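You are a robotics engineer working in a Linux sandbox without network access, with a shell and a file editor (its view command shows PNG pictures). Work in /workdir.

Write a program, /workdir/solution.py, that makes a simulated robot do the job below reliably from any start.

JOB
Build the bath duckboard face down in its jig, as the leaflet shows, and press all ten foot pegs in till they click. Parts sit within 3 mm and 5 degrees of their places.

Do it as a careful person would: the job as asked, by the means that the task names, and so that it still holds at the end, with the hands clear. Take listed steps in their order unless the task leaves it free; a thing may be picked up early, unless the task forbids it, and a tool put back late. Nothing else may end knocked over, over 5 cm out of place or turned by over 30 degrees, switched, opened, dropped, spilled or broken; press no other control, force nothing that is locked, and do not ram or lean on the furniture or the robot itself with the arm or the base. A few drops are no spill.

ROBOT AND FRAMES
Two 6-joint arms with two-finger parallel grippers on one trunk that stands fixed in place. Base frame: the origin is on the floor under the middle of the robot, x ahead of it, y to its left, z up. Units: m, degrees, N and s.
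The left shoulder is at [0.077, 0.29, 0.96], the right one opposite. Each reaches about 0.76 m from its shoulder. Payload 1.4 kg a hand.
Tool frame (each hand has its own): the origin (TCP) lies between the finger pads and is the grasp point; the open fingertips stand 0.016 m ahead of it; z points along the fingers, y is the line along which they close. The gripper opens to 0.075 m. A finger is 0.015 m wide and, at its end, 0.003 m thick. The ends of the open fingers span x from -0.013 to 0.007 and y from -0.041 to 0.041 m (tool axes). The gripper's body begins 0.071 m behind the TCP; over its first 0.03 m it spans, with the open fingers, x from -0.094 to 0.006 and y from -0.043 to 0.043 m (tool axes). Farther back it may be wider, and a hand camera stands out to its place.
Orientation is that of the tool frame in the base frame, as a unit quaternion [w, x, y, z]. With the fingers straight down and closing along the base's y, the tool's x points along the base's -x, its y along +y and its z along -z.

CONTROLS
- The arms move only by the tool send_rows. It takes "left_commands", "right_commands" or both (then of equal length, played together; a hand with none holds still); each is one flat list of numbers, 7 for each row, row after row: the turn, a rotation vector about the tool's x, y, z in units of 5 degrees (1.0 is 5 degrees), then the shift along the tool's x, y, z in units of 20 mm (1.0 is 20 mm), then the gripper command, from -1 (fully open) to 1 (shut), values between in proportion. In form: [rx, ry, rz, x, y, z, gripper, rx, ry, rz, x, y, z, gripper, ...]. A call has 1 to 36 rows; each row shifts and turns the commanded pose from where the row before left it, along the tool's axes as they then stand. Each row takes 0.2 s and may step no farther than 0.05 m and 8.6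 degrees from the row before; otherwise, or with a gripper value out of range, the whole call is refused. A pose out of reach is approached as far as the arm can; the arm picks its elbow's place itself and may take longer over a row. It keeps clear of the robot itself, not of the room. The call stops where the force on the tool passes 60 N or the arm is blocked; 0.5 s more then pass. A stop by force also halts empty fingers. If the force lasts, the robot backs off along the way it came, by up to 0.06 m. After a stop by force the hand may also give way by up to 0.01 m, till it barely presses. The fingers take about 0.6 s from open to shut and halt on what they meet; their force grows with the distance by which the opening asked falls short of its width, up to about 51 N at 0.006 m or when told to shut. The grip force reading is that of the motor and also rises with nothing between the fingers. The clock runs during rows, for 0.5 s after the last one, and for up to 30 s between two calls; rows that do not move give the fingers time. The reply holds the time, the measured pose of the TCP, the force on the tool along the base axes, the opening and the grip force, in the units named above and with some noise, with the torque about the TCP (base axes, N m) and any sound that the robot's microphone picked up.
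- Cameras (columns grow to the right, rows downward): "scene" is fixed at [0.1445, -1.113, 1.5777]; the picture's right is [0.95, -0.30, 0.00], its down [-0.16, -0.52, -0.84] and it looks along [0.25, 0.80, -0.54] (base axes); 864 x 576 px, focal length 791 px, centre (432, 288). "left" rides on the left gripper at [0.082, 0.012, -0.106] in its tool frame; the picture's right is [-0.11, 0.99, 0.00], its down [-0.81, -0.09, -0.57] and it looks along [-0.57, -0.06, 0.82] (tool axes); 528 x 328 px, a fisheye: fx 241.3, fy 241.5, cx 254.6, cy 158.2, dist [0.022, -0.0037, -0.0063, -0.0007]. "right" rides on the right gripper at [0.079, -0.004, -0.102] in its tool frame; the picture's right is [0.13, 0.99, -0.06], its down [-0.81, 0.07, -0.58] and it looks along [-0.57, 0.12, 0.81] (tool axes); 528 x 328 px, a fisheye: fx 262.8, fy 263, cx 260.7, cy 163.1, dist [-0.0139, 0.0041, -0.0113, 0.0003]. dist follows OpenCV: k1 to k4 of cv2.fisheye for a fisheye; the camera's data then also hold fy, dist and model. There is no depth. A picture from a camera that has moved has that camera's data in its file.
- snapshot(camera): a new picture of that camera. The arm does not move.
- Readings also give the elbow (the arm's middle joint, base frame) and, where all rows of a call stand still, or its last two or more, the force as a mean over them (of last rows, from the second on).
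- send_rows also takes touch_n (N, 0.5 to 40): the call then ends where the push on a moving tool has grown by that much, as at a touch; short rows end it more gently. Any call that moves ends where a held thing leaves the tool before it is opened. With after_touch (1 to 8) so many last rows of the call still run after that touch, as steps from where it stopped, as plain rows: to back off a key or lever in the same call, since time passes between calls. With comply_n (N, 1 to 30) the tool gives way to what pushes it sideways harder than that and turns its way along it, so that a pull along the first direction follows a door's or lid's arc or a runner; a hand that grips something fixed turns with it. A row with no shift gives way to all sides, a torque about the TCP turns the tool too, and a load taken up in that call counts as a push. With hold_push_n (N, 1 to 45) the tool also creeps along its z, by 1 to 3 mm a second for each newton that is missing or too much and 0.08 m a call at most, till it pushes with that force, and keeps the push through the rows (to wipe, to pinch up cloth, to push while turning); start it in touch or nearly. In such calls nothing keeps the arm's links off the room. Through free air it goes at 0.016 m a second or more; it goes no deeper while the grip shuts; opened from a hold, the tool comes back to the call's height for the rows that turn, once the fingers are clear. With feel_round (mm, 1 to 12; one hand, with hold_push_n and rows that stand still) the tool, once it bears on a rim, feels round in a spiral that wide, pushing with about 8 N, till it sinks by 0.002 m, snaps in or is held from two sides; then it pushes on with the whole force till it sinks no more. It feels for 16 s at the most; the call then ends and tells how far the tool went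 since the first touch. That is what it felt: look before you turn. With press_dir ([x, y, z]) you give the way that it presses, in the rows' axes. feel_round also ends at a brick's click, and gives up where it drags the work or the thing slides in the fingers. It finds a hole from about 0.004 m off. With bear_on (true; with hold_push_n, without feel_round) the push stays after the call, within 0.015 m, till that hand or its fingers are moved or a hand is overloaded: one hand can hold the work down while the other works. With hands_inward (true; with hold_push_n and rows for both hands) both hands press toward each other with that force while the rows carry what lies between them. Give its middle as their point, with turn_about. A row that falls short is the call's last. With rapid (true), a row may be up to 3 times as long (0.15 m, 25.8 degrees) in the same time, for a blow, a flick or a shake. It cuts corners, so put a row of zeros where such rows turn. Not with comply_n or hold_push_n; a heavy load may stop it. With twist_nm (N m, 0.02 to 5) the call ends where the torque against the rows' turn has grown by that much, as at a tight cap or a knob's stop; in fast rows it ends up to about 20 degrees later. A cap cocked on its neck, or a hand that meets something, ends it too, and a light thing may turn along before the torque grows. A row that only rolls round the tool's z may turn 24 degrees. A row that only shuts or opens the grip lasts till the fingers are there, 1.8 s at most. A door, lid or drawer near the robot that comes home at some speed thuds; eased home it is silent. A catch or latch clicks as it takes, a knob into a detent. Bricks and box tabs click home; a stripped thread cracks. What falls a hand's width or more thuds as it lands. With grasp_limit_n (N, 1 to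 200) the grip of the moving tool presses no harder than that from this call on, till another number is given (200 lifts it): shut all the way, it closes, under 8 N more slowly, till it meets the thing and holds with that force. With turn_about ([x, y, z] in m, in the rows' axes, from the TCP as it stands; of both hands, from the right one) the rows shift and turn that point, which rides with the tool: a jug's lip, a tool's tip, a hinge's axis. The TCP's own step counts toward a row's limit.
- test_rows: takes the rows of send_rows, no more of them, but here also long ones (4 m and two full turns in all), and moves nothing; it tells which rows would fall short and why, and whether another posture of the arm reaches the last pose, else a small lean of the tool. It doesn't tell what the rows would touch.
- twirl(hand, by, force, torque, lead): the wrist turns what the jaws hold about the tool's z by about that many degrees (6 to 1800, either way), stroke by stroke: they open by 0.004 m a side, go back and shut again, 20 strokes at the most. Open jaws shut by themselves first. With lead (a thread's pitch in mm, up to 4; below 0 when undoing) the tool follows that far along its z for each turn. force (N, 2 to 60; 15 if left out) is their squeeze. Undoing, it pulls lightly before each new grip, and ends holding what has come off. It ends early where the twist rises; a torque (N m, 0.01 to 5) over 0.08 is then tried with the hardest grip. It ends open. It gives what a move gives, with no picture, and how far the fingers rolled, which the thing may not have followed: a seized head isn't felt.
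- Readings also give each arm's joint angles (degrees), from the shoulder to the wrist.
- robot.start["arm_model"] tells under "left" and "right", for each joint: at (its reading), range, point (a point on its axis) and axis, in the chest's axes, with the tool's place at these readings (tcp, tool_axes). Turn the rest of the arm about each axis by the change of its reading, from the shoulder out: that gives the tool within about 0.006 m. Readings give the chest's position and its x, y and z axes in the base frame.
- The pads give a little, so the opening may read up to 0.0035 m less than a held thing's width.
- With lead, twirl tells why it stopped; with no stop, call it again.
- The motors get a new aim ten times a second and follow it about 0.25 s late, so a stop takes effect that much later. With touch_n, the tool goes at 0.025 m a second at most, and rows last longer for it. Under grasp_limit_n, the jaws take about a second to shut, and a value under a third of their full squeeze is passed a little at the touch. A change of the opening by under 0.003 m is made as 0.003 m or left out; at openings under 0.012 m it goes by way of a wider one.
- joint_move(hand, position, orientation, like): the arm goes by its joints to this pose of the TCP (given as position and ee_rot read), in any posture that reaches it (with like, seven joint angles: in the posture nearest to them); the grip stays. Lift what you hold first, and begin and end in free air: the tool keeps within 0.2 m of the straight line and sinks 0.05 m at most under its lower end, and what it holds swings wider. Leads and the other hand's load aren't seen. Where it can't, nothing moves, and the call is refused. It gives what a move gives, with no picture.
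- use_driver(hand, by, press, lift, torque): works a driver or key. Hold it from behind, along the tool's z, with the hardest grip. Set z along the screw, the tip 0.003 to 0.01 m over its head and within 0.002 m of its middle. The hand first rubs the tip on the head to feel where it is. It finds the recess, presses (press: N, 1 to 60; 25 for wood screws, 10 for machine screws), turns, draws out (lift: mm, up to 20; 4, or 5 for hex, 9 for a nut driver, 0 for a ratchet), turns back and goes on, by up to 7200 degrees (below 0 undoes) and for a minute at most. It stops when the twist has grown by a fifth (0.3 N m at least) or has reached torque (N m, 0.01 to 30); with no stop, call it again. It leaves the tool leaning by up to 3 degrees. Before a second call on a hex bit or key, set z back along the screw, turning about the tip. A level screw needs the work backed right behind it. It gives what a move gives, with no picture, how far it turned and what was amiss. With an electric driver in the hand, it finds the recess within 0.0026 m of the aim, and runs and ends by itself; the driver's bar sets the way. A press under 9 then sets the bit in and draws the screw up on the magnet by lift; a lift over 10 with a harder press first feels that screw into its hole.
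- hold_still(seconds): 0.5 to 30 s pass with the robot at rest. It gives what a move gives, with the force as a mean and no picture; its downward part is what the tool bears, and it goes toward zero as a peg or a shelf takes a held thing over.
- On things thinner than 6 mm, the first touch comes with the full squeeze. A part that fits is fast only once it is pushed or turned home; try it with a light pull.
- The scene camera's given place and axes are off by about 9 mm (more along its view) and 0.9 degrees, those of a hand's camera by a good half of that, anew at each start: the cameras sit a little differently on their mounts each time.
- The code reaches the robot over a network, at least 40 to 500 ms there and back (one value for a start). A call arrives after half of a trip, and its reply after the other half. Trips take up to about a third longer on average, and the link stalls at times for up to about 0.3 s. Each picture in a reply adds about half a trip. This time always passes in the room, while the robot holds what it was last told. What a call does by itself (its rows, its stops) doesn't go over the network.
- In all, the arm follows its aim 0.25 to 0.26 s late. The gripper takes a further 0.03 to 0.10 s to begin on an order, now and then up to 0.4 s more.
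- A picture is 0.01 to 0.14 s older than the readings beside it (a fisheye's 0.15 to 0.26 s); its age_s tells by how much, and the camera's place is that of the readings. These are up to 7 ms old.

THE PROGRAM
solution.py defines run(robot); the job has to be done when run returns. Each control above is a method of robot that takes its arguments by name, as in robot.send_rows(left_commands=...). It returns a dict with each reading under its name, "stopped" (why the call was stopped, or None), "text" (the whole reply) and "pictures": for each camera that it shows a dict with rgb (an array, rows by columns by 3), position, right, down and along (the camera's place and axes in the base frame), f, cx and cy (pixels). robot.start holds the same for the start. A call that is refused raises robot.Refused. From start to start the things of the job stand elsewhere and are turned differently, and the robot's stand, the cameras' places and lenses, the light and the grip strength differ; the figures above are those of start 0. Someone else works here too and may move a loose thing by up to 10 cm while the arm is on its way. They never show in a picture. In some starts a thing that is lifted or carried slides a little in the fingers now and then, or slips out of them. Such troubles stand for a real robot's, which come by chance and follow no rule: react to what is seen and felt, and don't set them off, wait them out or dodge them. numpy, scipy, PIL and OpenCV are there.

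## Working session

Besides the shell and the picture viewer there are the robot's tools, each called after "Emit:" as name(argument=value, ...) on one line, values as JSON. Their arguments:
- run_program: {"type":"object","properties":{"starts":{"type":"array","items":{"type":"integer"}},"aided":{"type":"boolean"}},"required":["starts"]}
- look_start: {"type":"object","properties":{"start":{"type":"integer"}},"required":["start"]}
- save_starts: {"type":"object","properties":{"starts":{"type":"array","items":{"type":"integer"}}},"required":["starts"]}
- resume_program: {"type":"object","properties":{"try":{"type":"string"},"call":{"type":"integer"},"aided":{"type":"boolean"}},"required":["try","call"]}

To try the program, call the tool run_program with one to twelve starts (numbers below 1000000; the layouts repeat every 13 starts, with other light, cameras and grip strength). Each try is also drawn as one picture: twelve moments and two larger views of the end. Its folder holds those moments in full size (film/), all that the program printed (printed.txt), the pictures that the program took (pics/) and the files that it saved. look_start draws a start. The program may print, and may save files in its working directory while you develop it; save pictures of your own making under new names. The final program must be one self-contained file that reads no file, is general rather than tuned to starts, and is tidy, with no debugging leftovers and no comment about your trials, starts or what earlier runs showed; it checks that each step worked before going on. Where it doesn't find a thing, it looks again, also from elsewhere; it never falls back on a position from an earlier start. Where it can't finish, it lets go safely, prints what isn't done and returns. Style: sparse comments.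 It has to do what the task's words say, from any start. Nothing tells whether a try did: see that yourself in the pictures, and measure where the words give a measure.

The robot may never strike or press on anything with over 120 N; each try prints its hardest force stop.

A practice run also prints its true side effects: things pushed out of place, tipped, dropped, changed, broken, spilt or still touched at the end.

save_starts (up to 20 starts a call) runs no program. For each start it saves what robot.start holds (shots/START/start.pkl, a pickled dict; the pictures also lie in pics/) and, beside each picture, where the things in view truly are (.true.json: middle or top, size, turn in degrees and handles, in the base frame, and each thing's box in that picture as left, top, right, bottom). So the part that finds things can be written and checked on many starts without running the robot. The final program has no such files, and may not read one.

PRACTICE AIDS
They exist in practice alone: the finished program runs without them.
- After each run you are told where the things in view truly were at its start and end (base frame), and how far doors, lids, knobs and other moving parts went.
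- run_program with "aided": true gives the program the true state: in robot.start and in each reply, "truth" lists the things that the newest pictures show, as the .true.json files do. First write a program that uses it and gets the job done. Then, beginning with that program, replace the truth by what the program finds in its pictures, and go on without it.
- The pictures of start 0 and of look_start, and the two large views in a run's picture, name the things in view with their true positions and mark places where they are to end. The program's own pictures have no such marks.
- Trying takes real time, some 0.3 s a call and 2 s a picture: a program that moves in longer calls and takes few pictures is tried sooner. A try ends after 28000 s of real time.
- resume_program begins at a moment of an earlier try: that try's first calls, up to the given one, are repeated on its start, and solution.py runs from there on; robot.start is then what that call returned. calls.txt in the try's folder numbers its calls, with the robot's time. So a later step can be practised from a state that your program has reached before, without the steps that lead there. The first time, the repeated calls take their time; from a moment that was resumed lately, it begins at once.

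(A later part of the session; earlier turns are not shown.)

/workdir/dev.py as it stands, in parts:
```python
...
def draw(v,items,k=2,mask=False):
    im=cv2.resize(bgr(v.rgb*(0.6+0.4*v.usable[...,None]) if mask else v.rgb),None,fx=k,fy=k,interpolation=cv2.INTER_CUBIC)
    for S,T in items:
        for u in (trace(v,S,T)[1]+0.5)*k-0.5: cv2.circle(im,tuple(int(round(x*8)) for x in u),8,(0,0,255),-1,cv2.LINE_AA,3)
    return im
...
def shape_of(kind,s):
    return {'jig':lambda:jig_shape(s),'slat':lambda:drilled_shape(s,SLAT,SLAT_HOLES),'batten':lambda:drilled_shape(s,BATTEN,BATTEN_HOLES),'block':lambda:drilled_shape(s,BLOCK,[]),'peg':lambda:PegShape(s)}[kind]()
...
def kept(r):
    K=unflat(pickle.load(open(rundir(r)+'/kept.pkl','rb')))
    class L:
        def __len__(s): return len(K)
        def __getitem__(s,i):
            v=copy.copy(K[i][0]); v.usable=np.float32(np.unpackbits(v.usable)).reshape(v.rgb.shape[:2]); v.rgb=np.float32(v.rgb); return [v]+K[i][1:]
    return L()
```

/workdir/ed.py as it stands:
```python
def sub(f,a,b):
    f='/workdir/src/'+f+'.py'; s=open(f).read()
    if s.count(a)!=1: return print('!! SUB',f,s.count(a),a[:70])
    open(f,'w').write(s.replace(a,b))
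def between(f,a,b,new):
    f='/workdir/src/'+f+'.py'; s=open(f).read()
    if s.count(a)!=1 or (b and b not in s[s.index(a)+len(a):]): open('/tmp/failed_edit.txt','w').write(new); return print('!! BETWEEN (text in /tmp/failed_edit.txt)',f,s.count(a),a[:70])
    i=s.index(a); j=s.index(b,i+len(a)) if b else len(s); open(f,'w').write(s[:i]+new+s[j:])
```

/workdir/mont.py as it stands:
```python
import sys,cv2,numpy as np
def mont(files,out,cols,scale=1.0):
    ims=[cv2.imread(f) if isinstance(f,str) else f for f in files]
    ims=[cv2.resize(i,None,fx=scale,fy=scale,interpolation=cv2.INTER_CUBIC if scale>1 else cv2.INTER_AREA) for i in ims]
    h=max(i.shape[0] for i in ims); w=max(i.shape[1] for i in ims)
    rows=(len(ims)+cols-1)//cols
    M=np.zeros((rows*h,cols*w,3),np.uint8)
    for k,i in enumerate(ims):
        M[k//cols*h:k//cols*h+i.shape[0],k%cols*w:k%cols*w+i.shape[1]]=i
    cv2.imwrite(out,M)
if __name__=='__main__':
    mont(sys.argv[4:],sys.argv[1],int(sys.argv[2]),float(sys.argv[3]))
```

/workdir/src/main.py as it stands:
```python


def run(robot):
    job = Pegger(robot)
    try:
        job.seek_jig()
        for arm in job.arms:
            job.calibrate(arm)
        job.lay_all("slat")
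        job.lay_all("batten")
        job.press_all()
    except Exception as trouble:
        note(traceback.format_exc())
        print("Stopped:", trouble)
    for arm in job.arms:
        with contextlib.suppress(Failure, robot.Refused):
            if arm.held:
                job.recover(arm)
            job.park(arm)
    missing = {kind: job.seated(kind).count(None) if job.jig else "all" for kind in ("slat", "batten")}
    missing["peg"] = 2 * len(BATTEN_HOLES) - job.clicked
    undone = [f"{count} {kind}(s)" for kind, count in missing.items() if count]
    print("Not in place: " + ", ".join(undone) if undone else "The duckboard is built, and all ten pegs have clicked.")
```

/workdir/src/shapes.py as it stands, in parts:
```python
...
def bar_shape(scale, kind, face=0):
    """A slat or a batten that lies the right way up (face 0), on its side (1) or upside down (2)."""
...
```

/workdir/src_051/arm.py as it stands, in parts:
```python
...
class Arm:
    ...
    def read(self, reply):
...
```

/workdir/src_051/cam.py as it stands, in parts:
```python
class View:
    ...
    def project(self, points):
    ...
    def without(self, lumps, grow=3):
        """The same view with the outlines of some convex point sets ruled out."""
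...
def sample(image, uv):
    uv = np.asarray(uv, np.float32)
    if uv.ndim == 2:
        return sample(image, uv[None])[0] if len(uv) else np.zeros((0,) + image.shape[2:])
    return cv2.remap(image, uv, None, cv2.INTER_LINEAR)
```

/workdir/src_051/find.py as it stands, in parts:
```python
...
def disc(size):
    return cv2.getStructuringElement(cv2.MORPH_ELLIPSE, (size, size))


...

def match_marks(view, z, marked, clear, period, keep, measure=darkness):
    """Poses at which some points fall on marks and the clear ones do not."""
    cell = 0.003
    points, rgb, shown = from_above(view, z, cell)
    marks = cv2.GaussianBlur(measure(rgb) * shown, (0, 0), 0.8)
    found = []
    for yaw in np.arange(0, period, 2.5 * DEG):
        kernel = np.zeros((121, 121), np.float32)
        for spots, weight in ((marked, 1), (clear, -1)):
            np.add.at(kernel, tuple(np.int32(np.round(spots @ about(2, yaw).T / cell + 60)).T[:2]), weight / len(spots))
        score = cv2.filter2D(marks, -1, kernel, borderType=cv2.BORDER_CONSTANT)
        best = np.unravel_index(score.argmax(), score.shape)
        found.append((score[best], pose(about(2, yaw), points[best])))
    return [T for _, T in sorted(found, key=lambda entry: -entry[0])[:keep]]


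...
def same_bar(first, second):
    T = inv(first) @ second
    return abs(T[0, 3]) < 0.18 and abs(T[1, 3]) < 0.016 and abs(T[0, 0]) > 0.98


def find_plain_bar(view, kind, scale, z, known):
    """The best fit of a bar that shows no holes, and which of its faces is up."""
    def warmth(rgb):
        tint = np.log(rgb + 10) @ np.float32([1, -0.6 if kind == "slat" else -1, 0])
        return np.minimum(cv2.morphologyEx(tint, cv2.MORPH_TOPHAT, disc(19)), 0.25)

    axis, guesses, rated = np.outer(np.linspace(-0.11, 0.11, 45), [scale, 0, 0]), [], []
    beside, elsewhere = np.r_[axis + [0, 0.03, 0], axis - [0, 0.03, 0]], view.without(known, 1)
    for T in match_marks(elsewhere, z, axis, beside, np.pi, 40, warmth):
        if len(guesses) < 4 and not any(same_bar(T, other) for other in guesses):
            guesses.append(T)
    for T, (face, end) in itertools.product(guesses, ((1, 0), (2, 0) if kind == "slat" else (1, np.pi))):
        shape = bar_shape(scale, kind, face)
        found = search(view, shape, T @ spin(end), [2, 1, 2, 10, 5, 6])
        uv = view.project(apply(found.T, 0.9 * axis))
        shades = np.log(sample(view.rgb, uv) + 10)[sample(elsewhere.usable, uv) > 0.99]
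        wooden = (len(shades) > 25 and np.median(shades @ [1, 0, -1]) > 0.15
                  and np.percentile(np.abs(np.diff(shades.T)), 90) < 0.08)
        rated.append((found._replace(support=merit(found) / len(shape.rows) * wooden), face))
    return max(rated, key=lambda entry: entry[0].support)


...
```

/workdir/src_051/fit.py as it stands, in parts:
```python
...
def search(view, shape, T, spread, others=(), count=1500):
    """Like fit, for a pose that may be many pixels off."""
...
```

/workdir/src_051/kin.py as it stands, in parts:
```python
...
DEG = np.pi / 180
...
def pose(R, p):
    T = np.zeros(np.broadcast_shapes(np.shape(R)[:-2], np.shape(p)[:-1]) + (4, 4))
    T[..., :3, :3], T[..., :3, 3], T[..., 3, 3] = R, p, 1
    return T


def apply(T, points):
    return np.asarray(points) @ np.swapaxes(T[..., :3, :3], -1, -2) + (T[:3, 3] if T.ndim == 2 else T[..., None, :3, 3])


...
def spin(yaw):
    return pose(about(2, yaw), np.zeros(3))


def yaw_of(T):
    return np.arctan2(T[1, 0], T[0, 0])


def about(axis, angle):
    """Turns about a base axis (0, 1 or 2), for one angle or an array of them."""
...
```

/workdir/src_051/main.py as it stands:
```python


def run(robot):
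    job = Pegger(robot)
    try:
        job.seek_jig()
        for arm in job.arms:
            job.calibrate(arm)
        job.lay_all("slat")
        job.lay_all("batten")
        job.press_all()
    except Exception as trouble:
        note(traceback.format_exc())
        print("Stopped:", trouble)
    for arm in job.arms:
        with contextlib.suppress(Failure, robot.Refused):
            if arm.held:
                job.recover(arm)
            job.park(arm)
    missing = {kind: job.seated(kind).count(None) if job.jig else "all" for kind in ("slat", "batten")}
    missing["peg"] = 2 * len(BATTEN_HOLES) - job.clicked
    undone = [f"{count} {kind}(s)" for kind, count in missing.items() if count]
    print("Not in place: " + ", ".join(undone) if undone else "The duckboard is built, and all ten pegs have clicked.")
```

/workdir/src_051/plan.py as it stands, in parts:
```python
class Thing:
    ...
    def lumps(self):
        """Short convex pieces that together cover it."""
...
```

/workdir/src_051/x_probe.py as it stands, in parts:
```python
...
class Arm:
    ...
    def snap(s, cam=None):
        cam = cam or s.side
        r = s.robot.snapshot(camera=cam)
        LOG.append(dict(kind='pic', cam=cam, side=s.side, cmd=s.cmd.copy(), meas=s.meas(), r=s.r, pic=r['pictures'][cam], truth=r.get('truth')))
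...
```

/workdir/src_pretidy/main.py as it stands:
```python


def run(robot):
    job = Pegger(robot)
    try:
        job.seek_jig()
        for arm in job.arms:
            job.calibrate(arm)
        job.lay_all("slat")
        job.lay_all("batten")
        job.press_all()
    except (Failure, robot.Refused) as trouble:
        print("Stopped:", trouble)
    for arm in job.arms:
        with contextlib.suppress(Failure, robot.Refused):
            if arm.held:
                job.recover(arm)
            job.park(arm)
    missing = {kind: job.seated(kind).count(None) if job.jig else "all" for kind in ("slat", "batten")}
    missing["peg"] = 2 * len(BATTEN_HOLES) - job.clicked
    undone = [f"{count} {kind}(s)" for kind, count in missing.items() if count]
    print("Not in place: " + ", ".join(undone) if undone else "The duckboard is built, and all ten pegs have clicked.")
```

View /workdir/v/a.png

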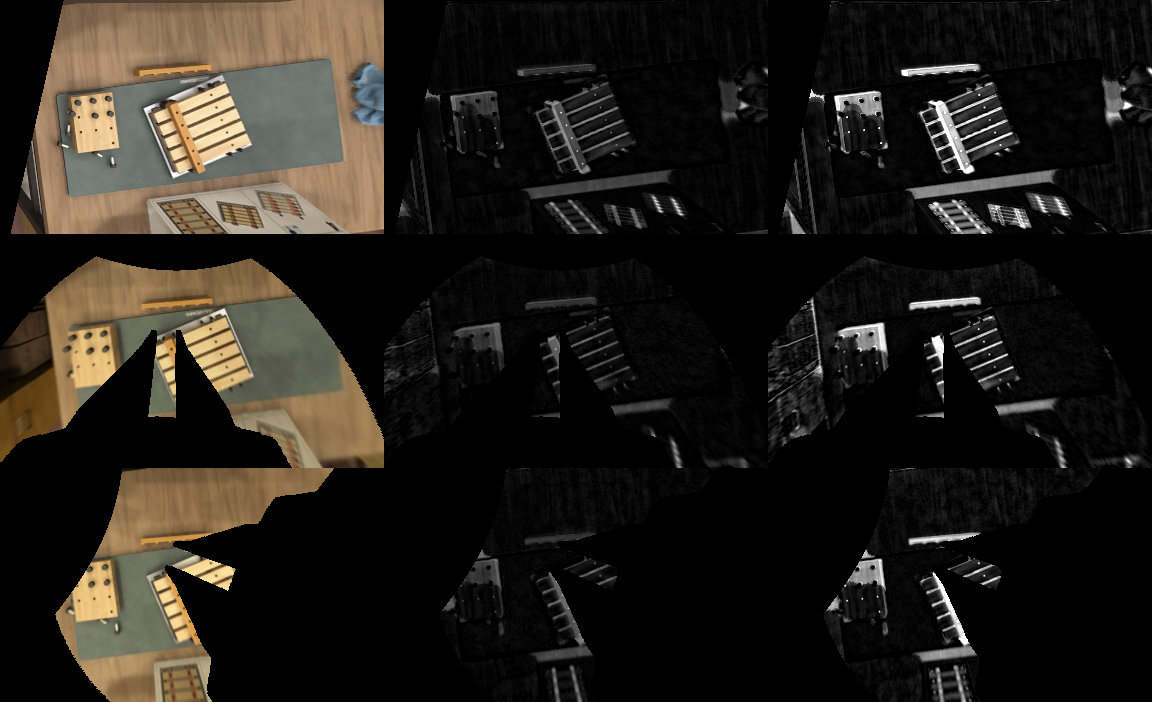

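```bash
cd /workdir && cat t75.py; for d in runs/0{23,36,43,45,47,49,50,51,53}_*; do s=${d##*start}; if [ $((s%13)) = 10 ]; then echo $d; grep -E 'found batten' $d/notes.txt | cut -c1-100 | head -4; fi; done; grep -H 'found .* [12] [01]\.[0-9]*$' runs/0*/notes.txt | cut -c1-120; ls runs | grep -E '^0(3[7-9]|4[0-2])'
```

```text
import sys,pickle,numpy as np
def load(d):
    g={'__name__':'x'}
    for f in 'kin cam shapes fit find belief arm plan world job pegs debug'.split(): exec(open(f'{d}/{f}.py').read(),g)
    g['note']=lambda *a:None
    return g
out=[]
for d in ('src_pretidy','src'):
    g=load(d); globals().update({k:v for k,v in g.items() if not k.startswith('__')})
    b=restore(None,'runs/050_start163/peg5.pkl'); R=[]
    K=unflat(pickle.load(open('runs/049_start163/kept.pkl','rb')))
    for i in (75,154,170):
        v=copy.copy(K[i][0]); v.usable=np.float32(np.unpackbits(v.usable)).reshape(v.rgb.shape[:2]); v.rgb=np.float32(v.rgb)
        th=b.all_of('jig','block','slat','batten')
        R.append(np.array([T for T,_ in leaning_pegs(v,b.scale,b.level,th)])); R.append(np.array([T for T,_ in usual_pegs(v,b.scale,b.level,th,[])]))
    R.append(find_plain_bar(v,'batten',b.scale,b.level+.02,[])[0].T); R.append(np.array([f.T for _,f in find_bars(v,b.scale,[b.level+.035])]))
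    R+=list(b.plan_handover(*b.arms,inv(flank(b.all_of("batten")[0]))@bar_grasps(np.array([0.]),np.array([.2]),np.array([.05]))[0]))
    R.append(b.viewpoint(b.arms[0],b.jig.place,.17)); R.append(np.concatenate(b.arm_lumps('left',b.arms[0].q)))
    R.append(b.next_hop().grasp); R.append(np.array(b.peg_lay_bys()))
    a=b.arms[1]; a.send=lambda c,**k:R.append(c); a.bear(a.T,[3,20,40],1.)
    s=b.all_of('slat')[0]; s.T=shift([0,.3,0])@s.T; R.append(b.next_carry('slat')[0].grasp)
    out.append(R)
print([(np.shape(a),bool(np.allclose(a,b))) for a,b in zip(*out)])
bad=[]
for gi,flip,tilt,along in itertools.product((0,1),(0,np.pi),(-20,0,25,45),(-.07,-.04,0.0,.05)):
    bar=Thing('slat',bar_shape(b.scale,'slat',1),np.eye(4),1)
    try: b.plan_handover(b.arms[gi],b.arms[1-gi],inv(flank(bar))@bar_grasps(np.array([flip]),np.array([tilt*DEG]),np.array([along]))[0])
    except Failure: bad.append((gi,round(flip),tilt,along))
print(len(bad),bad)
runs/023_start10
c43 t165 p16 found batten [536.0 31.5 759.8] 6.05 1.00
c43 t165 p16 found batten [371.4 177.1 758.9] 94.78 0.84
c125 t389 p46 found batten [535.8 31.7 760.0] 6.10 1.00
c125 t389 p46 found batten [291.6 136.6 758.8] 94.97 1.00
runs/036_start114
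c50 t175 p18 found batten [537.4 34.4 758.4] 6.62 1.00
c50 t175 p18 found batten [369.4 178.8 757.9] 95.48 0.85
runs/045_start140
c51 t184 p18 found batten [536.6 33.8 759.3] 6.32 1.00
c51 t184 p18 found batten [371.5 178.1 758.5] 94.60 0.85
c119 t369 p43 found batten [536.3 34.0 759.6] 6.37 1.00
c119 t369 p43 found batten [371.3 178.2 758.8] 94.63 0.86
runs/047_start153
c51 t194 p18 found batten [535.5 32.5 759.2] 6.29 0 1.00
c163 t516 p60 found batten [506.7 319.3 761.0] 22.29 0 1.00
runs/049_start153
c50 t194 p18 found batten [608.2 24.9 758.8] 6.34 0 1.00
c158 t488 p59 found batten [357.4 177.9 760.8] 92.93 1 1.00
runs/050_start166
c51 t191 p18 found batten [537.5 32.2 758.7] 6.55 0 1.00
c51 t191 p18 found batten [371.6 180.4 759.2] 95.41 0 1.00
runs/053_start179
c50 t183 p18 found batten [536.2 34.8 759.1] 5.90 0 1.00
runs/047_start151/notes.txt:c128 t455 p46 found slat [481.0 293.1 758.9] 4.04 1 0.79
runs/049_start153/notes.txt:c158 t488 p59 found batten [357.4 177.9 760.8] 92.93 1 1.00
037_start118
038_start118
039_start118
040_start118
041_start118
042_start118
```

```bash
cd /workdir && for r in 040_start118 041_start118 042_start118 047_start153 049_start153; do echo $r; grep -E ' plain | found (slat|batten)' runs/$r/notes.txt | cut -d' ' -f3- | cut -c1-70 | tr '\n' '|' | cut -c1-1100; echo; done; cat > t82.py <<'E'
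from dev import *
for r in ('039_start118','040_start118','041_start118','042_start118'):
    try: K=kept(r); print(r,len(K),[i for i in range(len(K)) if K[i][0].dist is None])
    except Exception as e: print(r,e)
E
python t82.py; cat t45.py | head -30
```

```text
040_start118

041_start118
p0 found batten [548.8 -162.8 754.3] 2.45 1.00|p0 plain slat 2 1.00 [280.7 -3.7 754.8] 89.66|p1 plain slat 2 0.03 [264.7 -80.9 760.7] 72.22|p2 plain slat 2 1.00 [280.7 -3.6 754.5] 89.67|p3 plain slat 2 0.02 [280.7 86.9 746.5] 71.63|p4 plain slat 1 0.00 [395.0 70.0 762.4] 42.07|p5 plain slat 2 0.59 [753.8 -39.5 757.8] 87.97|p6 plain slat 1 0.26 [452.5 345.4 761.5] 87.98|p7 plain slat 2 0.36 [554.1 -131.8 761.2] 5.10|p8 plain slat 2 0.52 [575.2 -129.9 762.0] 5.21|p9 plain slat 2 0.35 [809.5 -32.9 761.8] 40.91|p10 plain slat 1 0.00 [527.2 83.1 759.8] 5.14|p11 plain slat 1 0.00 [673.4 558.3 773.7] 53.21|p12 plain slat 1 0.00 [552.6 572.6 753.2] 25.54|p13 plain slat 2 0.29 [540.7 -133.3 763.0] 5.23|p14 plain slat 1 0.58 [575.2 -130.2 757.8] 4.94|p15 plain slat 2 0.37 [564.1 -131.2 778.2] 5.17|p16 plain slat 2 0.28 [158.0 -312.9 770.9] 87.96|

042_start118
p0 found batten [548.8 -162.8 754.3] 2.45 1.00|p0 plain slat 2 1.00 [280.7 -3.7 754.8] 89.66|p1 plain slat 2 1.00 [280.1 0.50 747.2] 89.85|p20 found batten [614.1 -18.6 782.4] 96.49 0.94|p20 plain batten 1 0.92 [330.4 -4.7 766.1] 90.32|p21 plain batten 1 0.92 [332.2 -0.22 757.8] 90.09|

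047_start153
p18 found batten [535.5 32.5 759.2] 6.29 0 1.00|p18 found slat [478.4 438.1 758.1] 7.39 0 1.00|p18 found slat [481.8 556.2 758.0] 5.78 0 1.00|p18 found slat [424.3 479.0 758.2] 12.84 0 1.00|p18 found slat [446.9 659.7 758.0] 4.68 0 1.00|p18 found slat [465.8 602.4 758.0] 6.98 0 1.00|p53 plain batten 1 0.33 [715.5 273.9 768.5] -82.83|p54 plain batten 1 0.37 [733.9 195.0 776.1] -84.51|p55 plain batten 1 0.69 [361.6 174.4 767.0] 93.10|p56 plain batten 1 1.00 [357.3 177.7 761.3] 92.95|p57 plain batten 1 0.27 [705.1 343.3 765.4] -82.95|p58 plain batten 1 0.33 [844.1 736.1 766.2] 96.10|p59 plain batten 1 0.09 [466.7 723.3 765.9] 173.13|p60 found slat [579.0 223.3 761.2] 21.62 0 1.00|p60 found batten [506.7 319.3 761.0] 22.29 0 1.00|

049_start153
p18 found batten [608.2 24.9 758.8] 6.34 0 1.00|p18 found slat [478.3 438.1 758.2] 7.41 0 1.00|p18 found slat [481.6 556.2 758.2] 5.80 0 1.00|p18 found slat [424.2 479.0 758.3] 12.87 0 1.00|p18 found slat [465.6 602.4 758.1] 6.98 0 1.00|p18 found slat [446.6 659.8 758.1] 4.72 0 1.00|p56 plain batten 1 0.42 [733.9 195.9 776.3] -84.20|p57 plain batten 1 0.38 [715.9 275.3 767.9] -82.58|p58 plain batten 1 0.67 [362.2 173.9 767.6] 93.21|p59 plain batten 1 1.00 [357.4 177.9 760.8] 92.93|p59 found batten [357.4 177.9 760.8] 92.93 1 1.00|

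039_start118 17 [0, 5, 10, 15]
040_start118 0 []
041_start118 17 [0, 2]
042_start118 38 [0, 20]
exec(open('dev.py').read())
import time
for d in ('043_start130','036_start120','036_start116','036_start118'):
    job=restore(None,f'runs/{d}/batten.pkl')
    for kind in ('batten','slat'):
        bar=max(job.all_of(kind),key=lambda b:b.place[0]); seat=bar.T.copy()
        job.forget([b for b in job.all_of(kind) if b is not bar])
        bar.T=shift(0.003*UP)@bar.T
        t=time.time(); c=job.best_carry(bar,bar.T,seat)
        print(d,kind,bar.place.round(3),c.arm.side,round(c.cost,1),'tilt',round(-np.arcsin(c.grasp[2,0])/DEG),'along',c.grasp[0,3].round(3),'lean',round(np.arctan(c.grasp[2,1]/c.grasp[1,1])/DEG),'roll',round(np.arccos(c.rest[2,2])/DEG),round(time.time()-t,2))
        job.forget([bar])
```

```bash
cd /workdir && cat > e10.py <<'E'
from ed import *
sub('find','''def match_marks(view, z, marked, clear, period, keep, measure=darkness):
    """Poses at which some points fall on marks and the clear ones do not."""''','''def match_marks(view, z, marked, clear, period, keep, measure=darkness, per_yaw=1):
    """Poses at which some points fall on marks and the clear ones do not."""''')
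sub('find','''        best = np.unravel_index(score.argmax(), score.shape)
        found.append((score[best], pose(about(2, yaw), points[best])))
''','''        for _ in range(per_yaw):
            best = np.unravel_index(score.argmax(), score.shape)
            found.append((score[best], pose(about(2, yaw), points[best])))
            score[(np.abs((points - points[best]) @ about(2, yaw)) < [0.15, 0.025, 1]).all(2)] = -1
''')
between('find','def find_plain_bar(view','''        shape = bar_shape(scale, kind, face)''','''def wooden_stripes(view, kind, scale, z):
    """Poses of the stripes that stand out most by the tints of a slat or a batten."""
    axis, guesses = np.outer(np.linspace(-0.11, 0.11, 45), [scale, 0, 0]), []
    beyond = np.outer(np.repeat([-0.145, -0.135, 0.135, 0.145], 8), [scale, 0, 0])
    beside = np.r_[axis + [0, 0.03, 0], axis - [0, 0.03, 0], beyond]
    for tint in np.float32([[1, -0.6, 0], [0.3, 0.3, 0]] if kind == "slat" else [[1, -1, 0], [0.5, 0, -0.5]]):
        def stripes(rgb):
            return np.minimum(cv2.morphologyEx(np.log(rgb + 10) @ tint, cv2.MORPH_TOPHAT, disc(19)), 0.25)

        enough = len(guesses) + 3
        for T in match_marks(view, z, axis, beside, np.pi, 80, stripes, 4):
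            if len(guesses) < enough and not any(same_bar(T, other) for other in guesses):
                guesses.append(T)
    return guesses


def find_plain_bar(view, kind, scale, z, known):
    """The best fit of a bar that shows no holes, and which of its faces is up."""
    axis, elsewhere, rated = np.outer(np.linspace(-0.1, 0.1, 45), [scale, 0, 0]), view.without(known, 1), []
    for T, (face, end) in itertools.product(wooden_stripes(elsewhere, kind, scale, z),
                                            ((1, 0), (2, 0) if kind == "slat" else (1, np.pi))):
''')
sub('find','apply(found.T, 0.9 * axis)','apply(found.T, axis)')
E
python e10.py; cat > t83.py <<'E'
from dev import *
import time
def known(th,s,kind,xy):
    return [l for k,T in th if k in (kind,'batten','block') and norm(T[:2,3]-xy)>0.02 for l in Thing(k,shape_of(k,s),T).lumps()]
for r,kind,xy,pics in (('053_start179','batten',(.362,.176),[18]+list(range(50,71))),('049_start153','batten',(.357,.178),[18,56,57,58,59]),('042_start118','slat',(.28,0),[0,1]),('042_start118','batten',(.331,0),[20,21]),('041_start118','slat',(.28,0),range(17))):
    K=kept(r); out=[]; t=time.time()
    for i in pics:
        v,th,s,level=K[i][:4]
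        f,face=find_plain_bar(v,kind,s,level+.02,known(th,s,kind,xy))
        out.append(f"{i}:{'*' if norm(f.T[:2,3]-xy)<0.02 else ''}{f.support:.2f}")
    print(r,kind,*out,round((time.time()-t)/len(out),1),'s')
E
python t83.py
```

```text
053_start179 batten 18:*0.98 50:*0.98 51:*0.98 52:*0.68 53:*0.96 54:*0.88 55:0.40 56:0.44 57:0.03 58:0.58 59:0.68 60:0.25 61:0.71 62:0.27 63:*0.82 64:0.72 65:*0.46 66:0.44 67:0.05 68:0.25 69:0.05 70:0.39 2.8 s
049_start153 batten 18:0.38 56:0.42 57:0.42 58:*0.67 59:*1.00 2.6 s
042_start118 slat 0:*1.00 1:*1.00 2.6 s
042_start118 batten 20:*0.94 21:*0.94 2.7 s
041_start118 slat 0:*1.00 1:*1.00 2:*1.00 3:*1.00 4:0.40 5:0.55 6:0.27 7:0.63 8:0.59 9:0.38 10:0.58 11:0.10 12:0.44 13:0.35 14:0.37 15:0.56 16:0.40 2.6 s
```

```bash
cd /workdir && cat > t84.py <<'E'
exec(open('t83.py').read().split('for r,kind')[0])
ims=[]
for r,i,xy in (('049_start153',56,(.357,.178)),('053_start179',64,(.362,.176)),('053_start179',61,(.362,.176))):
    v,th,s,level=kept(r)[i][:4]; kn=known(th,s,'batten',xy)
    G=wooden_stripes(v.without(kn,1),'batten',s,level+.02)
    print([(T[:2,3].round(3).tolist(),round(yaw_of(T)/DEG)) for T in G])
    f,face=find_plain_bar(v,'batten',s,level+.02,kn); print(f.T[:3,3])
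    for T in G:
        if norm(T[:2,3]-xy)<.04:
            for e in (0,np.pi):
                S=bar_shape(s,'batten',1); f=search(v,S,T@spin(e),[2,1,2,10,5,6]); print(f.T[:3,3],f.support,f.count,len(S.rows))
                uv=v.project(apply(f.T,np.outer(np.linspace(-.1,.1,45),[s,0,0]))); sh=np.log(sample(v.rgb,uv)+10); print(np.median(sh@[1,0,-1]),np.percentile(np.abs(np.diff(sh.T)),90))
    ims.append(cv2.resize(draw(v,[(bar_shape(s,'batten',1),f.T)],1),(640,400)))
mont(ims,'v/a.png',2)
E
python t84.py
```

```text
[([0.72, 0.196], 90), ([0.699, 0.388], 98), ([0.714, 0.208], 102), ([0.69, 0.451], 85), ([0.681, 0.448], 110), ([0.705, 0.307], 85)]
[0.7378 0.1965 0.7767]
[([0.684, 0.4], 100), ([0.696, 0.247], 102), ([0.753, 0.502], 0), ([0.351, 0.271], 95), ([0.687, 0.337], 88), ([0.591, 0.277], 112)]
[0.6938 0.4023 0.7743]
[([0.723, -0.23], 7), ([0.6, -0.263], 60), ([0.522, -0.26], 5), ([0.753, -0.293], 28), ([0.849, -0.263], 15), ([0.741, -0.272], 2)]
[ 0.7212 -0.2258  0.7602]
```

View /workdir/v/a.png

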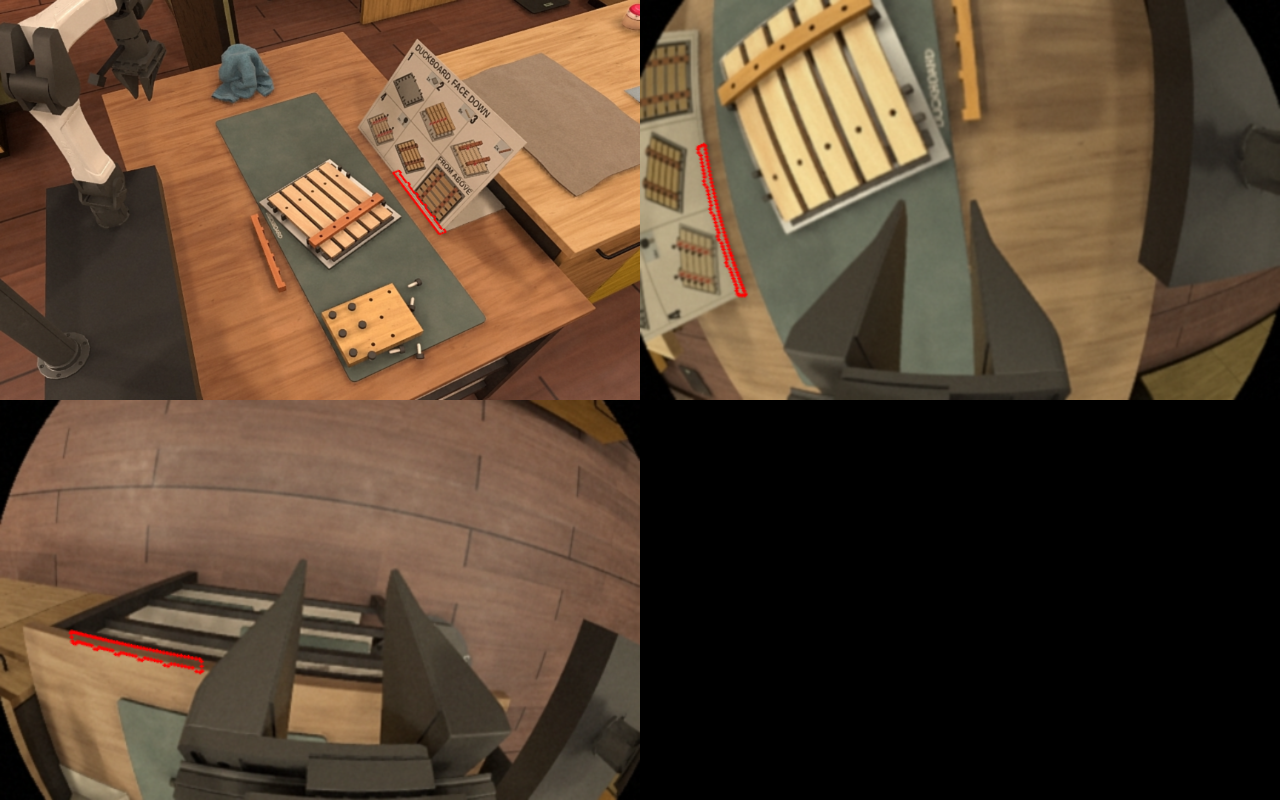

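```bash
cd /workdir && cat > e11.py <<'E'
from ed import *
sub('find','''        enough = len(guesses) + 3
        for T in match_marks(view, z, axis, beside, np.pi, 80, stripes, 4):
            if len(guesses) < enough and not any(same_bar(T, other) for other in guesses):
                guesses.append(T)
''','''        enough = len(guesses) + 4
        for T in match_marks(view, z, axis, beside, np.pi, 300, stripes, 5):
            repeats = ((np.abs(apply(inv(other), T[:3, 3])) < [0.16, 0.03, 1]).all() for other in guesses)
            if len(guesses) < enough and T[0, 3] < 0.73 and not any(repeats):
                guesses.append(T)
''')
E
python e11.py; python t84.py | head -8; python t83.py; cat > t85.py <<'E'
from dev import *
# guess stage on every loose bar of first surveys, the others masked
for d in sorted(glob.glob('runs/0[45]*_start*')):
    if not d[5:8] in sys.argv[1:]: continue
    K=kept(d[5:]); i=next((i for i in range(5,len(K)) if K[i][0].dist is None and len(K[i][1])>5),None)
    if i is None: continue
    v,th,s,level=K[i][:4]; out=[]
    bars=[(k,T) for k,T in th if k=='batten']+[(k,T) for k,T in th if k=='slat'][:1]
    for kind,T0 in bars:
        kn=[l for k,T in th if k in ('slat','batten','block') and T is not T0 for l in Thing(k,shape_of(k,s),T).lumps()]
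        G=wooden_stripes(v.without(kn,1),kind,s,level+.02)
        hit=[j for j,T in enumerate(G) if norm((T-T0)[:2,3])<0.035 and abs((inv(T)@T0)[0,0])>.995]
        out.append(f"{kind[0]}{T0[0,3]:.2f}:{hit[0] if hit else 'MISS'}")
    print(d[5:],*out,flush=True)
E
python t85.py 053 051 > /tmp/a.txt & python t85.py 050 049 > /tmp/b.txt; wait; cat /tmp/a.txt /tmp/b.txt
```

```text
[([0.72, 0.196], 90), ([0.699, 0.388], 98), ([0.354, 0.163], 95), ([0.552, 0.259], 112), ([0.591, 0.274], 112), ([0.513, 0.247], 112), ([0.495, -0.182], 12), ([0.729, 0.43], 68)]
[0.3574 0.1739 0.7667]
[0.3574 0.1739 0.7667] 1.0 94 94
1.0937509536743164 0.02367444
[0.3535 0.1738 0.7663] 0.7872340425531915 74 94
1.1014623641967773 0.02263031
[([0.684, 0.4], 100), ([0.552, 0.265], 112), ([0.591, 0.277], 112), ([0.702, 0.184], 88), ([0.351, 0.271], 95), ([0.438, 0.247], 117), ([0.516, 0.247], 112), ([0.396, 0.148], 120)]
[0.6938 0.4023 0.7743]
053_start179 batten 18:*0.98 50:*0.98 51:*0.98 52:*0.68 53:*0.96 54:*0.88 55:0.40 56:0.39 57:0.25 58:0.42 59:0.78 60:0.25 61:0.71 62:0.27 63:*0.82 64:0.72 65:0.29 66:0.44 67:0.11 68:0.25 69:0.05 70:0.39 3.0 s
049_start153 batten 18:*1.00 56:*1.00 57:*1.00 58:*0.67 59:*1.00 2.9 s
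042_start118 slat 0:*1.00 1:*1.00 2.9 s
042_start118 batten 20:*0.94 21:*0.94 3.2 s
041_start118 slat 0:*1.00 1:*1.00 2:*1.00 3:*1.00 4:0.00 5:0.33 6:0.37 7:0.36 8:0.21 9:0.69 10:0.58 11:0.25 12:0.32 13:0.35 14:0.36 15:0.40 16:0.40 2.7 s
051_start167 b0.33:0 b0.47:0 s0.48:0
051_start168 b0.45:0 b0.47:0 s0.58:0
051_start169 b0.54:1 b0.46:1 s0.53:0
051_start170 b0.55:0 b0.56:0 s0.57:0
051_start171 b0.40:MISS b0.46:0 s0.61:0
051_start173 b0.50:0 b0.52:0 s0.47:0
051_start174 b0.53:0 b0.32:0 s0.38:0
053_start172 b0.49:0 b0.52:0 s0.55:0
053_start175 b0.53:2 b0.51:2 s0.49:0
053_start176 b0.53:0 b0.28:0 s0.51:0
053_start177 b0.49:0 b0.29:0 s0.44:0
053_start178 b0.58:0 b0.58:0 s0.53:0
053_start179 b0.54:0 s0.42:1
053_start180 b0.47:0 b0.33:5 s0.50:0
053_start181 b0.45:3 b0.47:3 s0.59:0
049_start152 b0.59:0 b0.58:0 s0.54:0
049_start153 b0.61:0 s0.48:0
049_start154 b0.33:0 b0.47:0 s0.51:0
049_start155 b0.47:0 b0.45:0 s0.58:0
049_start156 b0.54:0 b0.46:0 s0.53:0
049_start157 b0.56:0 b0.55:0 s0.56:0
049_start161 b0.32:1 b0.53:0 s0.44:0
049_start163 b0.53:0 b0.28:1 s0.52:0
050_start158 b0.40:0 b0.46:0 s0.62:0
050_start159 s0.55:0
050_start160 b0.50:0 b0.52:0 s0.45:0
050_start162 b0.53:0 b0.51:0 s0.49:0
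050_start163 b0.53:0 b0.28:0 s0.51:0
050_start164 b0.49:0 b0.29:0 s0.43:0
050_start165 b0.58:0 b0.58:0 s0.54:0
050_start166 b0.54:0 b0.37:3 s0.48:0
```

```bash
cd /workdir; cat > nm.py <<'E'
# nm.py RUN : near misses only
import sys,re,glob,subprocess
for d in sorted(glob.glob(f'runs/{sys.argv[1]}_start*')):
    s=d.split('start')[1]; t=subprocess.run(['python','sm.py',sys.argv[1],s],capture_output=True,text=True).stdout
    parts=[p.strip() for p in re.split(r'\||\n',t)][1:]
    def odd(p):
        m=re.search(r' m(\d+)',p); x=re.search(r' x(\d+)',p); f=re.search(r'snap(\w+)',p)
        return 'FAIL' in p or 'STOP' in p or 'MOVED' in p or (m and int(m[1])>7) or (x and int(x[1])>4) or (f and f[1] not in('15','19','22'))
    print(s,' | '.join(p for p in parts if odd(p)), '| ASTRAY',open(d+'/notes.txt').read().count('ASTRAY'))
E
python nm.py 053; python nm.py 051; grep -E 'slide|berth|slid ' runs/053_start172/notes.txt; python final.py /tmp/clean.py; ./build.sh src/main.py
```

```text
172 c151 b0r 3 STOP stopped in row 7 (right hand): the held thing left FAILED stopped in row 7 (right hand): the held thing left | ASTRAY 0
175 c289 p81 Lr t-35 l8 o32>4 w13 STOP stopped in row 12 (right hand): the held thing lef snap22 z-1.5 | c307 p85 Ul t30 l0 o32>4 FAILED the peg is not in its hole 32.60 | c317 p87 Ul t30 l0 o32>4 FAILED the peg is not in its hole 31.70 | c409 p100 Lr t30 l0 o32>lay-by FAILED the peg is not where it was 32.60 | ASTRAY 0
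176 c222 p77 Ul t40 l0 o32>5 w15 x1 snap24 z-1.1 | c326 p94 Ll t-30 l0 o32>6 w15 x4 snap24 z-0.5 | ASTRAY 0
177 c65 s3l 0 FAILED it is not where it was 42.80 | c202 p69 Ur t25 l0 o32>9 w14 x13 snap15 z-3.7 | c353 p84 Ul t35 l0 o32>1 w13 x2 snap24 z-1.3 | ASTRAY 0
178 c275 p82 Ul t50 l0 o32>4 w15 x5 snap19 z0.2 | ASTRAY 0
179  | ASTRAY 0
180 c423 p103 Ll t-35 l8 o32>2 w14 x1 snap24 z0.3 | ASTRAY 0
181 c297 p86 Ur t30 l0 o32>9 w15 x1 snap24 z-0.1 | ASTRAY 0
167  | ASTRAY 0
168 c103 s2l 2 FAILED it is not where it was 48.70 | c280 p83 Lr t-33 l16 o32>0 w0 FAILED the fingers did not close on the peg 0.00 | c333 p91 Lr t30 l0 o32>lay-by w0 FAILED the fingers did not close on the peg 0.00 | c582 p159 Ll t-35 l0 o32>1 w14 x5 snap24 z-0.3 | ASTRAY 1
169 c172 b0l 3 m20 z0.4 | ASTRAY 0
170 c197 p68 Ur t35 l0 o32>1 w14 x1 snap24 z-1.3 | c217 p71 Ur t45 l0 o32>0 w14 x1 snap24 z-0.6 | c236 p74 Ur t20 l0 o32>6 w14 x5 snap15 z1.3 | c286 p81 Ur t20 l0 o32>7 w14 x2 snap24 z-2.1 | c437 p102 Lr t-35 l0 o32>2 w14 x2 snap24 z0.2 | ASTRAY 0
171 c340 p89 Ur t20 l0 o32>9 w15 x5 snap19 z-2.8 | ASTRAY 0
172  | ASTRAY 0
173 c138 b0l 1 FAILED it is not where it was 40.60 | ASTRAY 0
174 c215 p73 Ur t30 l0 o32>9 w14 x1 snap24 z0.5 | c256 p79 Ul t30 l0 o32>2 w14 x5 snapNone z-0.0 | c306 p85 Ul t35 l0 o32>3 w14 x1 snap27 z-0.6 | c327 p88 Ul t35 l0 o32>4 w14 x1 snap24 z-0.9 | c399 p99 Lr t-35 l0 o32>8 FAILED the peg is not where it was 32.00 | c410 p102 Ll t-30 l0 o32>7 w14 x1 snap24 z0.0 | c449 p107 Ll t-35 l0 o32>5 w14 x1 snap24 z-0.9 | ASTRAY 0
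unused set()
undefined set()
2154 lines; over 120: 0 over 130: 0
```

```bash
cd /workdir && grep -E '^c(29[4-9]|3[0-4][0-9]) ' runs/053_start175/notes.txt | grep -v '  jig\|routes\|refit batten\|refit block' | cut -c1-150 | head -50; echo; grep -E '^c(20[2-9]|2[1-6][0-9]) ' runs/053_start177/notes.txt | grep -E 'try|  jig|slack|refit|hold|push|eased' | cut -c1-130 | head -40; grep -E '^c(27[0-9]|28[0-9]) ' runs/051_start174/notes.txt | grep -E 'try|push|eased|SAID|deeper' | cut -c1-130
```

```text
c294 t886 p82 at grasp [-0.86 0.43 -0.57 3.3 4.7 -2.8] dz 4.81
c295 t888 p82 closed 13.40
c295 t888 p82 hold [0.15 0.00 19.4] 55.65
c296 t890 p82 drawn [-0.47 0.05 32.2]
c296 t890 p82 put 0.09 tilt 55.65 lean 0.00 q [33.6 56.7 80.6 -15.5 2.9 4.6]
c299 t900 p82   slack right 0.65 20 [-0.02 0.00 -0.10 -0.04 -0.54 0.09] 0.02
c299 t900 p83   refit peg 0.81 29 [0.10 0.04 0.00 0.04 0.06 -1.1]
c299 t900 p83 hold [1.0 0.07 20.1] 55.70
c299 t900 p83 put 0.00 tilt 55.70 lean 0.00 q [33.7 56.4 80.9 -15.4 2.9 4.5]
c301 t904 p83   slack right 0.67 28 [0.02 -0.05 -0.36 0.13 0.95 0.11] 0.14
c301 t904 p84   refit peg 0.78 28 [0.06 0.38 -0.00 -0.04 0.10 -0.01]
c301 t904 p84   refit peg 0.78 29 [-0.07 0.16 -0.00 0.18 0.08 -0.07]
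c301 t904 p84 hold [1.1 0.18 20.0] 56.07
c302 t906 p84 try [0.00 0.00] [1.0 0.00] above [-0.80 -0.04 6.9] landed [-1.9 -1.4 -7.5]
c303 t908 p84 deeper [-6.3 -0.44 -12.7]
c304 t911 p84 SAID stopped in row 12 (right hand): the held thing left the tool; the commanded pose is now the measured one
c304 t911 p84 STOP stopped in row 12 (right hand): the held thing left the tool; the commanded pose is now the measured one
c304 t911 p84 eased [-5.1 -8.3 -1.5]
c305 t911 p84   slack right 0.72 31 [-0.16 -0.05 0.12 1.9 -2.8 -1.6] 0.82
c305 t911 p85   refit peg 0.73 8 [-0.76 -2.3 -0.00 -0.12 -0.28 11.8]
c307 t915 p85 HOP U [590.3 58.9 790.8] left tilt 30.00 lean 0.00 open 32.00 4
c312 t939 p86   refit peg 0.48 20 [0.47 -0.12 0.00 0.36 1.0 4.8]
c312 t939 p86 FAILED the peg is not in its hole 32.60
c317 t951 p87 found peg U [593.0 60.9 791.0] [0.00 -0.01 -1.00] 0.94 34
c317 t951 p87 HOP U [593.0 60.9 796.0] left tilt 30.00 lean 0.00 open 32.00 4
c320 t968 p88   refit peg 0.47 19 [0.37 0.01 0.00 0.72 1.5 4.8]
c320 t968 p88 FAILED the peg is not in its hole 31.70
c325 t980 p89 found peg U [592.8 60.6 791.2] [-0.02 -0.01 -1.00] 1.00 36
c325 t980 p89 HOP U [592.9 60.7 796.2] right tilt 45.00 lean 0.00 open 32.00 4
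c330 t1008 p90   refit peg 0.65 30 [-0.35 0.61 -0.00 0.12 0.13 6.7]
c332 t1013 p90 at grasp [-0.10 -0.05 -0.16 -0.45 0.25 -0.80] dz 0.89
c333 t1015 p90 closed 14.70
c333 t1015 p90 hold [4.3 0.00 15.4] 45.67
c334 t1018 p90 push 15 [-4.2 0.42 -0.58] [-5.3 1.5 14.8]  0
c335 t1022 p90 push 19 [-6.7 0.68 -6.2] [0.53 1.1 18.2]  0
c336 t1025 p90 SAID heard: snap
c336 t1025 p90 push 22 [-6.1 0.11 -8.5] [-7.0 1.6 19.5]  1
c337 t1028 p90 eased [-0.69 -2.0 2.3]
c339 t1031 p90 CHECKPOINT peg7
c339 t1031 p90 HOP L [527.0 -326.8 744.5] right tilt 15.00 lean 0.00 open 32.00 lay-by
c341 t1043 p90   slack right 0.00 0 [0.00 0.00 0.00 0.00 0.00 0.00] 0.00
c341 t1043 p90   slack right 0.00 0 [0.00 0.00 0.00 0.00 0.00 0.00] 0.00
c341 t1043 p91   refit peg 0.75 39 [0.18 -1.6 0.00 -3.0 -1.1 -0.44]
c343 t1049 p91 at grasp [0.05 -0.06 -0.02 -0.89 -0.90 -0.07] dz 0.29
c344 t1051 p91 closed 14.10
c344 t1051 p91 hold [2.9 0.00 9.3] -76.62
c345 t1053 p91 drawn [-0.85 0.06 34.7]
c345 t1053 p91 put 0.01 tilt 13.38 lean 0.00 q [59.0 49.0 87.7 29.3 9.2 -25.3]
c347 t1063 p91 laid [-0.51 -0.01 0.70] [289.5 80.3 740.8] [-0.00 1.00 -0.00]

c206 t669 p69   jig right 0.71 79 [-0.28 -0.16 -0.03 0.83 -1.9 -2.1] 1.70
c206 t669 p70   refit peg 0.90 19 [-0.06 0.48 0.00 -3.6 -0.14 -4.6]
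c209 t678 p70 hold [4.8 0.00 18.3] 25.98
c212 t687 p70   jig right 0.74 101 [0.03 -0.10 0.01 0.05 0.11 -0.22] 0.23
c212 t687 p71   refit peg 0.93 37 [0.18 1.3 -0.00 -0.39 0.32 0.98]
c212 t687 p71   refit batten 0.99 85 [-0.00 0.03 0.03 0.73 0.56 -0.28]
c212 t687 p71 hold [4.8 0.33 17.2] 27.25
c214 t692 p71   jig right 0.76 85 [0.01 0.02 0.08 -0.92 -0.82 -0.26] 1.17
c214 t692 p72   refit peg 0.97 39 [-0.02 -0.12 -0.00 0.02 0.01 0.00]
c214 t692 p72   refit batten 0.99 84 [-0.00 0.06 0.04 0.12 -0.04 0.10]
c214 t692 p72 hold [4.8 0.35 17.2] 27.12
c215 t694 p72 try [0.00 0.00] [1.0 0.00] above [0.92 -2.3 8.7] landed [-1.3 -0.24 -4.4]
c219 t703 p72 try [1.0 0.00] [0.43 -0.11] above [-0.88 1.7 5.8] landed [0.72 1.7 -4.4]
c223 t712 p72 try [1.0 0.00] [0.31 0.66] above [0.93 -1.9 10.6] landed [1.2 0.04 -5.0]
c227 t721 p72 try [-0.50 0.00] [0.40 0.68] above [-0.69 -2.0 8.8] landed [-1.5 -0.15 -4.9]
c231 t728 p72   jig right 0.76 86 [-0.00 -0.08 0.20 -0.77 -1.3 -0.41] 1.15
c231 t728 p73   refit peg 0.75 30 [-0.11 -0.05 -0.00 -0.08 0.02 -0.07]
c231 t728 p73   refit peg 0.80 32 [-0.16 -0.17 0.00 -0.42 0.01 0.30]
c231 t728 p73   refit batten 0.98 83 [0.00 0.04 0.00 0.03 -0.12 0.16]
c231 t728 p73 hold [4.9 0.36 17.2] 27.07
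c232 t730 p73 try [1.0 -0.50] [-0.03 0.61] above [1.9 -1.1 6.9] landed [0.59 -0.03 -5.3]
c236 t739 p73 try [3.0 0.00] [-0.22 0.82] above [2.6 -1.9 4.3] landed [3.2 -1.7 -4.6]
c240 t748 p73 try [3.0 0.50] [-0.12 0.04] above [1.8 2.2 6.0] landed [3.0 2.6 -3.3]
c244 t756 p73 try [-3.0 0.00] [-0.14 0.98] above [-3.9 0.32 7.6] landed [-2.9 -0.59 -4.8]
c248 t764 p73   jig right 0.77 89 [-0.03 -0.03 0.07 -0.50 -0.93 -0.39] 0.52
c248 t764 p74   refit peg 0.75 30 [-0.03 -0.07 -0.00 0.00 -0.01 0.03]
c248 t764 p74   refit peg 0.78 31 [-0.84 0.01 -0.00 -0.34 0.02 0.25]
c248 t764 p74   refit batten 0.99 84 [-0.00 0.01 0.01 0.07 0.16 0.00]
c248 t764 p74 hold [4.9 0.35 17.2] 27.00
c249 t766 p74 try [2.5 0.00] [-0.11 0.72] above [1.6 -2.4 7.0] landed [2.9 -0.54 -4.3]
c253 t775 p74 try [-1.5 1.0] [0.05 0.47] above [0.61 1.7 8.1] landed [-2.5 3.0 -4.0]
c257 t784 p74 try [-1.5 1.0] [-0.38 1.4] above [-2.5 -0.61 5.3] landed [-1.0 0.08 -4.2]
c261 t792 p74 try [0.00 -1.5] [-0.17 0.98] above [-1.6 0.71 7.5] landed [0.89 -1.3 -4.6]
c265 t800 p74   jig right 0.76 88 [0.04 -0.06 0.07 -0.40 -0.40 -0.12] 0.36
c265 t800 p75   refit peg 0.90 36 [-0.21 -0.10 -0.00 0.00 -0.05 0.01]
c265 t800 p75   refit batten 1.00 85 [0.00 0.01 0.01 -0.00 0.01 0.02]
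c265 t800 p75 hold [4.8 0.29 17.2] 26.89
c266 t802 p75 try [3.5 0.50] [0.23 1.1] above [4.9 -1.5 8.7] landed [3.2 -0.16 -3.7]
c268 t808 p75 push 15 [-0.81 3.6 -9.1] [-3.5 -0.43 8.9]  1
c269 t810 p75 eased [1.7 2.5 -3.7]
c271 t813 p82 try [0.00 0.00] [-0.33 0.08] above [-1.9 -0.79 6.2] landed [-1.1 -1.5 -1.7]
c272 t815 p82 deeper [-2.0 -2.6 -2.5]
c275 t821 p82 try [0.50 0.00] [-0.83 -0.58] above [-0.79 0.23 6.9] landed [0.68 -0.25 -2.2]
c276 t823 p82 deeper [-0.32 -1.3 -2.9]
c279 t829 p82 try [-0.50 0.50] [-0.75 -0.69] above [0.15 0.77 6.3] landed [-0.59 1.2 -2.2]
c280 t831 p82 deeper [-1.6 -0.52 -2.7]
c284 t837 p83 try [2.0 0.00] [-0.79 -0.37] above [-6.4 0.06 7.6] landed [-2.2 0.20 -6.0]
c285 t839 p83 deeper [-3.9 0.63 -7.4]
c286 t843 p83 push 15 [-0.10 -0.30 4.4] [0.56 0.73 15.8]  0
c287 t846 p83 push 19 [-3.1 -0.67 -3.0] [-3.6 -0.38 16.2]  0
c288 t849 p83 push 22 [-5.5 -1.5 -6.1] [1.3 0.47 18.1]  0
c289 t852 p83 push 24 [-6.9 -1.9 -6.8] [-0.50 0.07 19.2]  0
```

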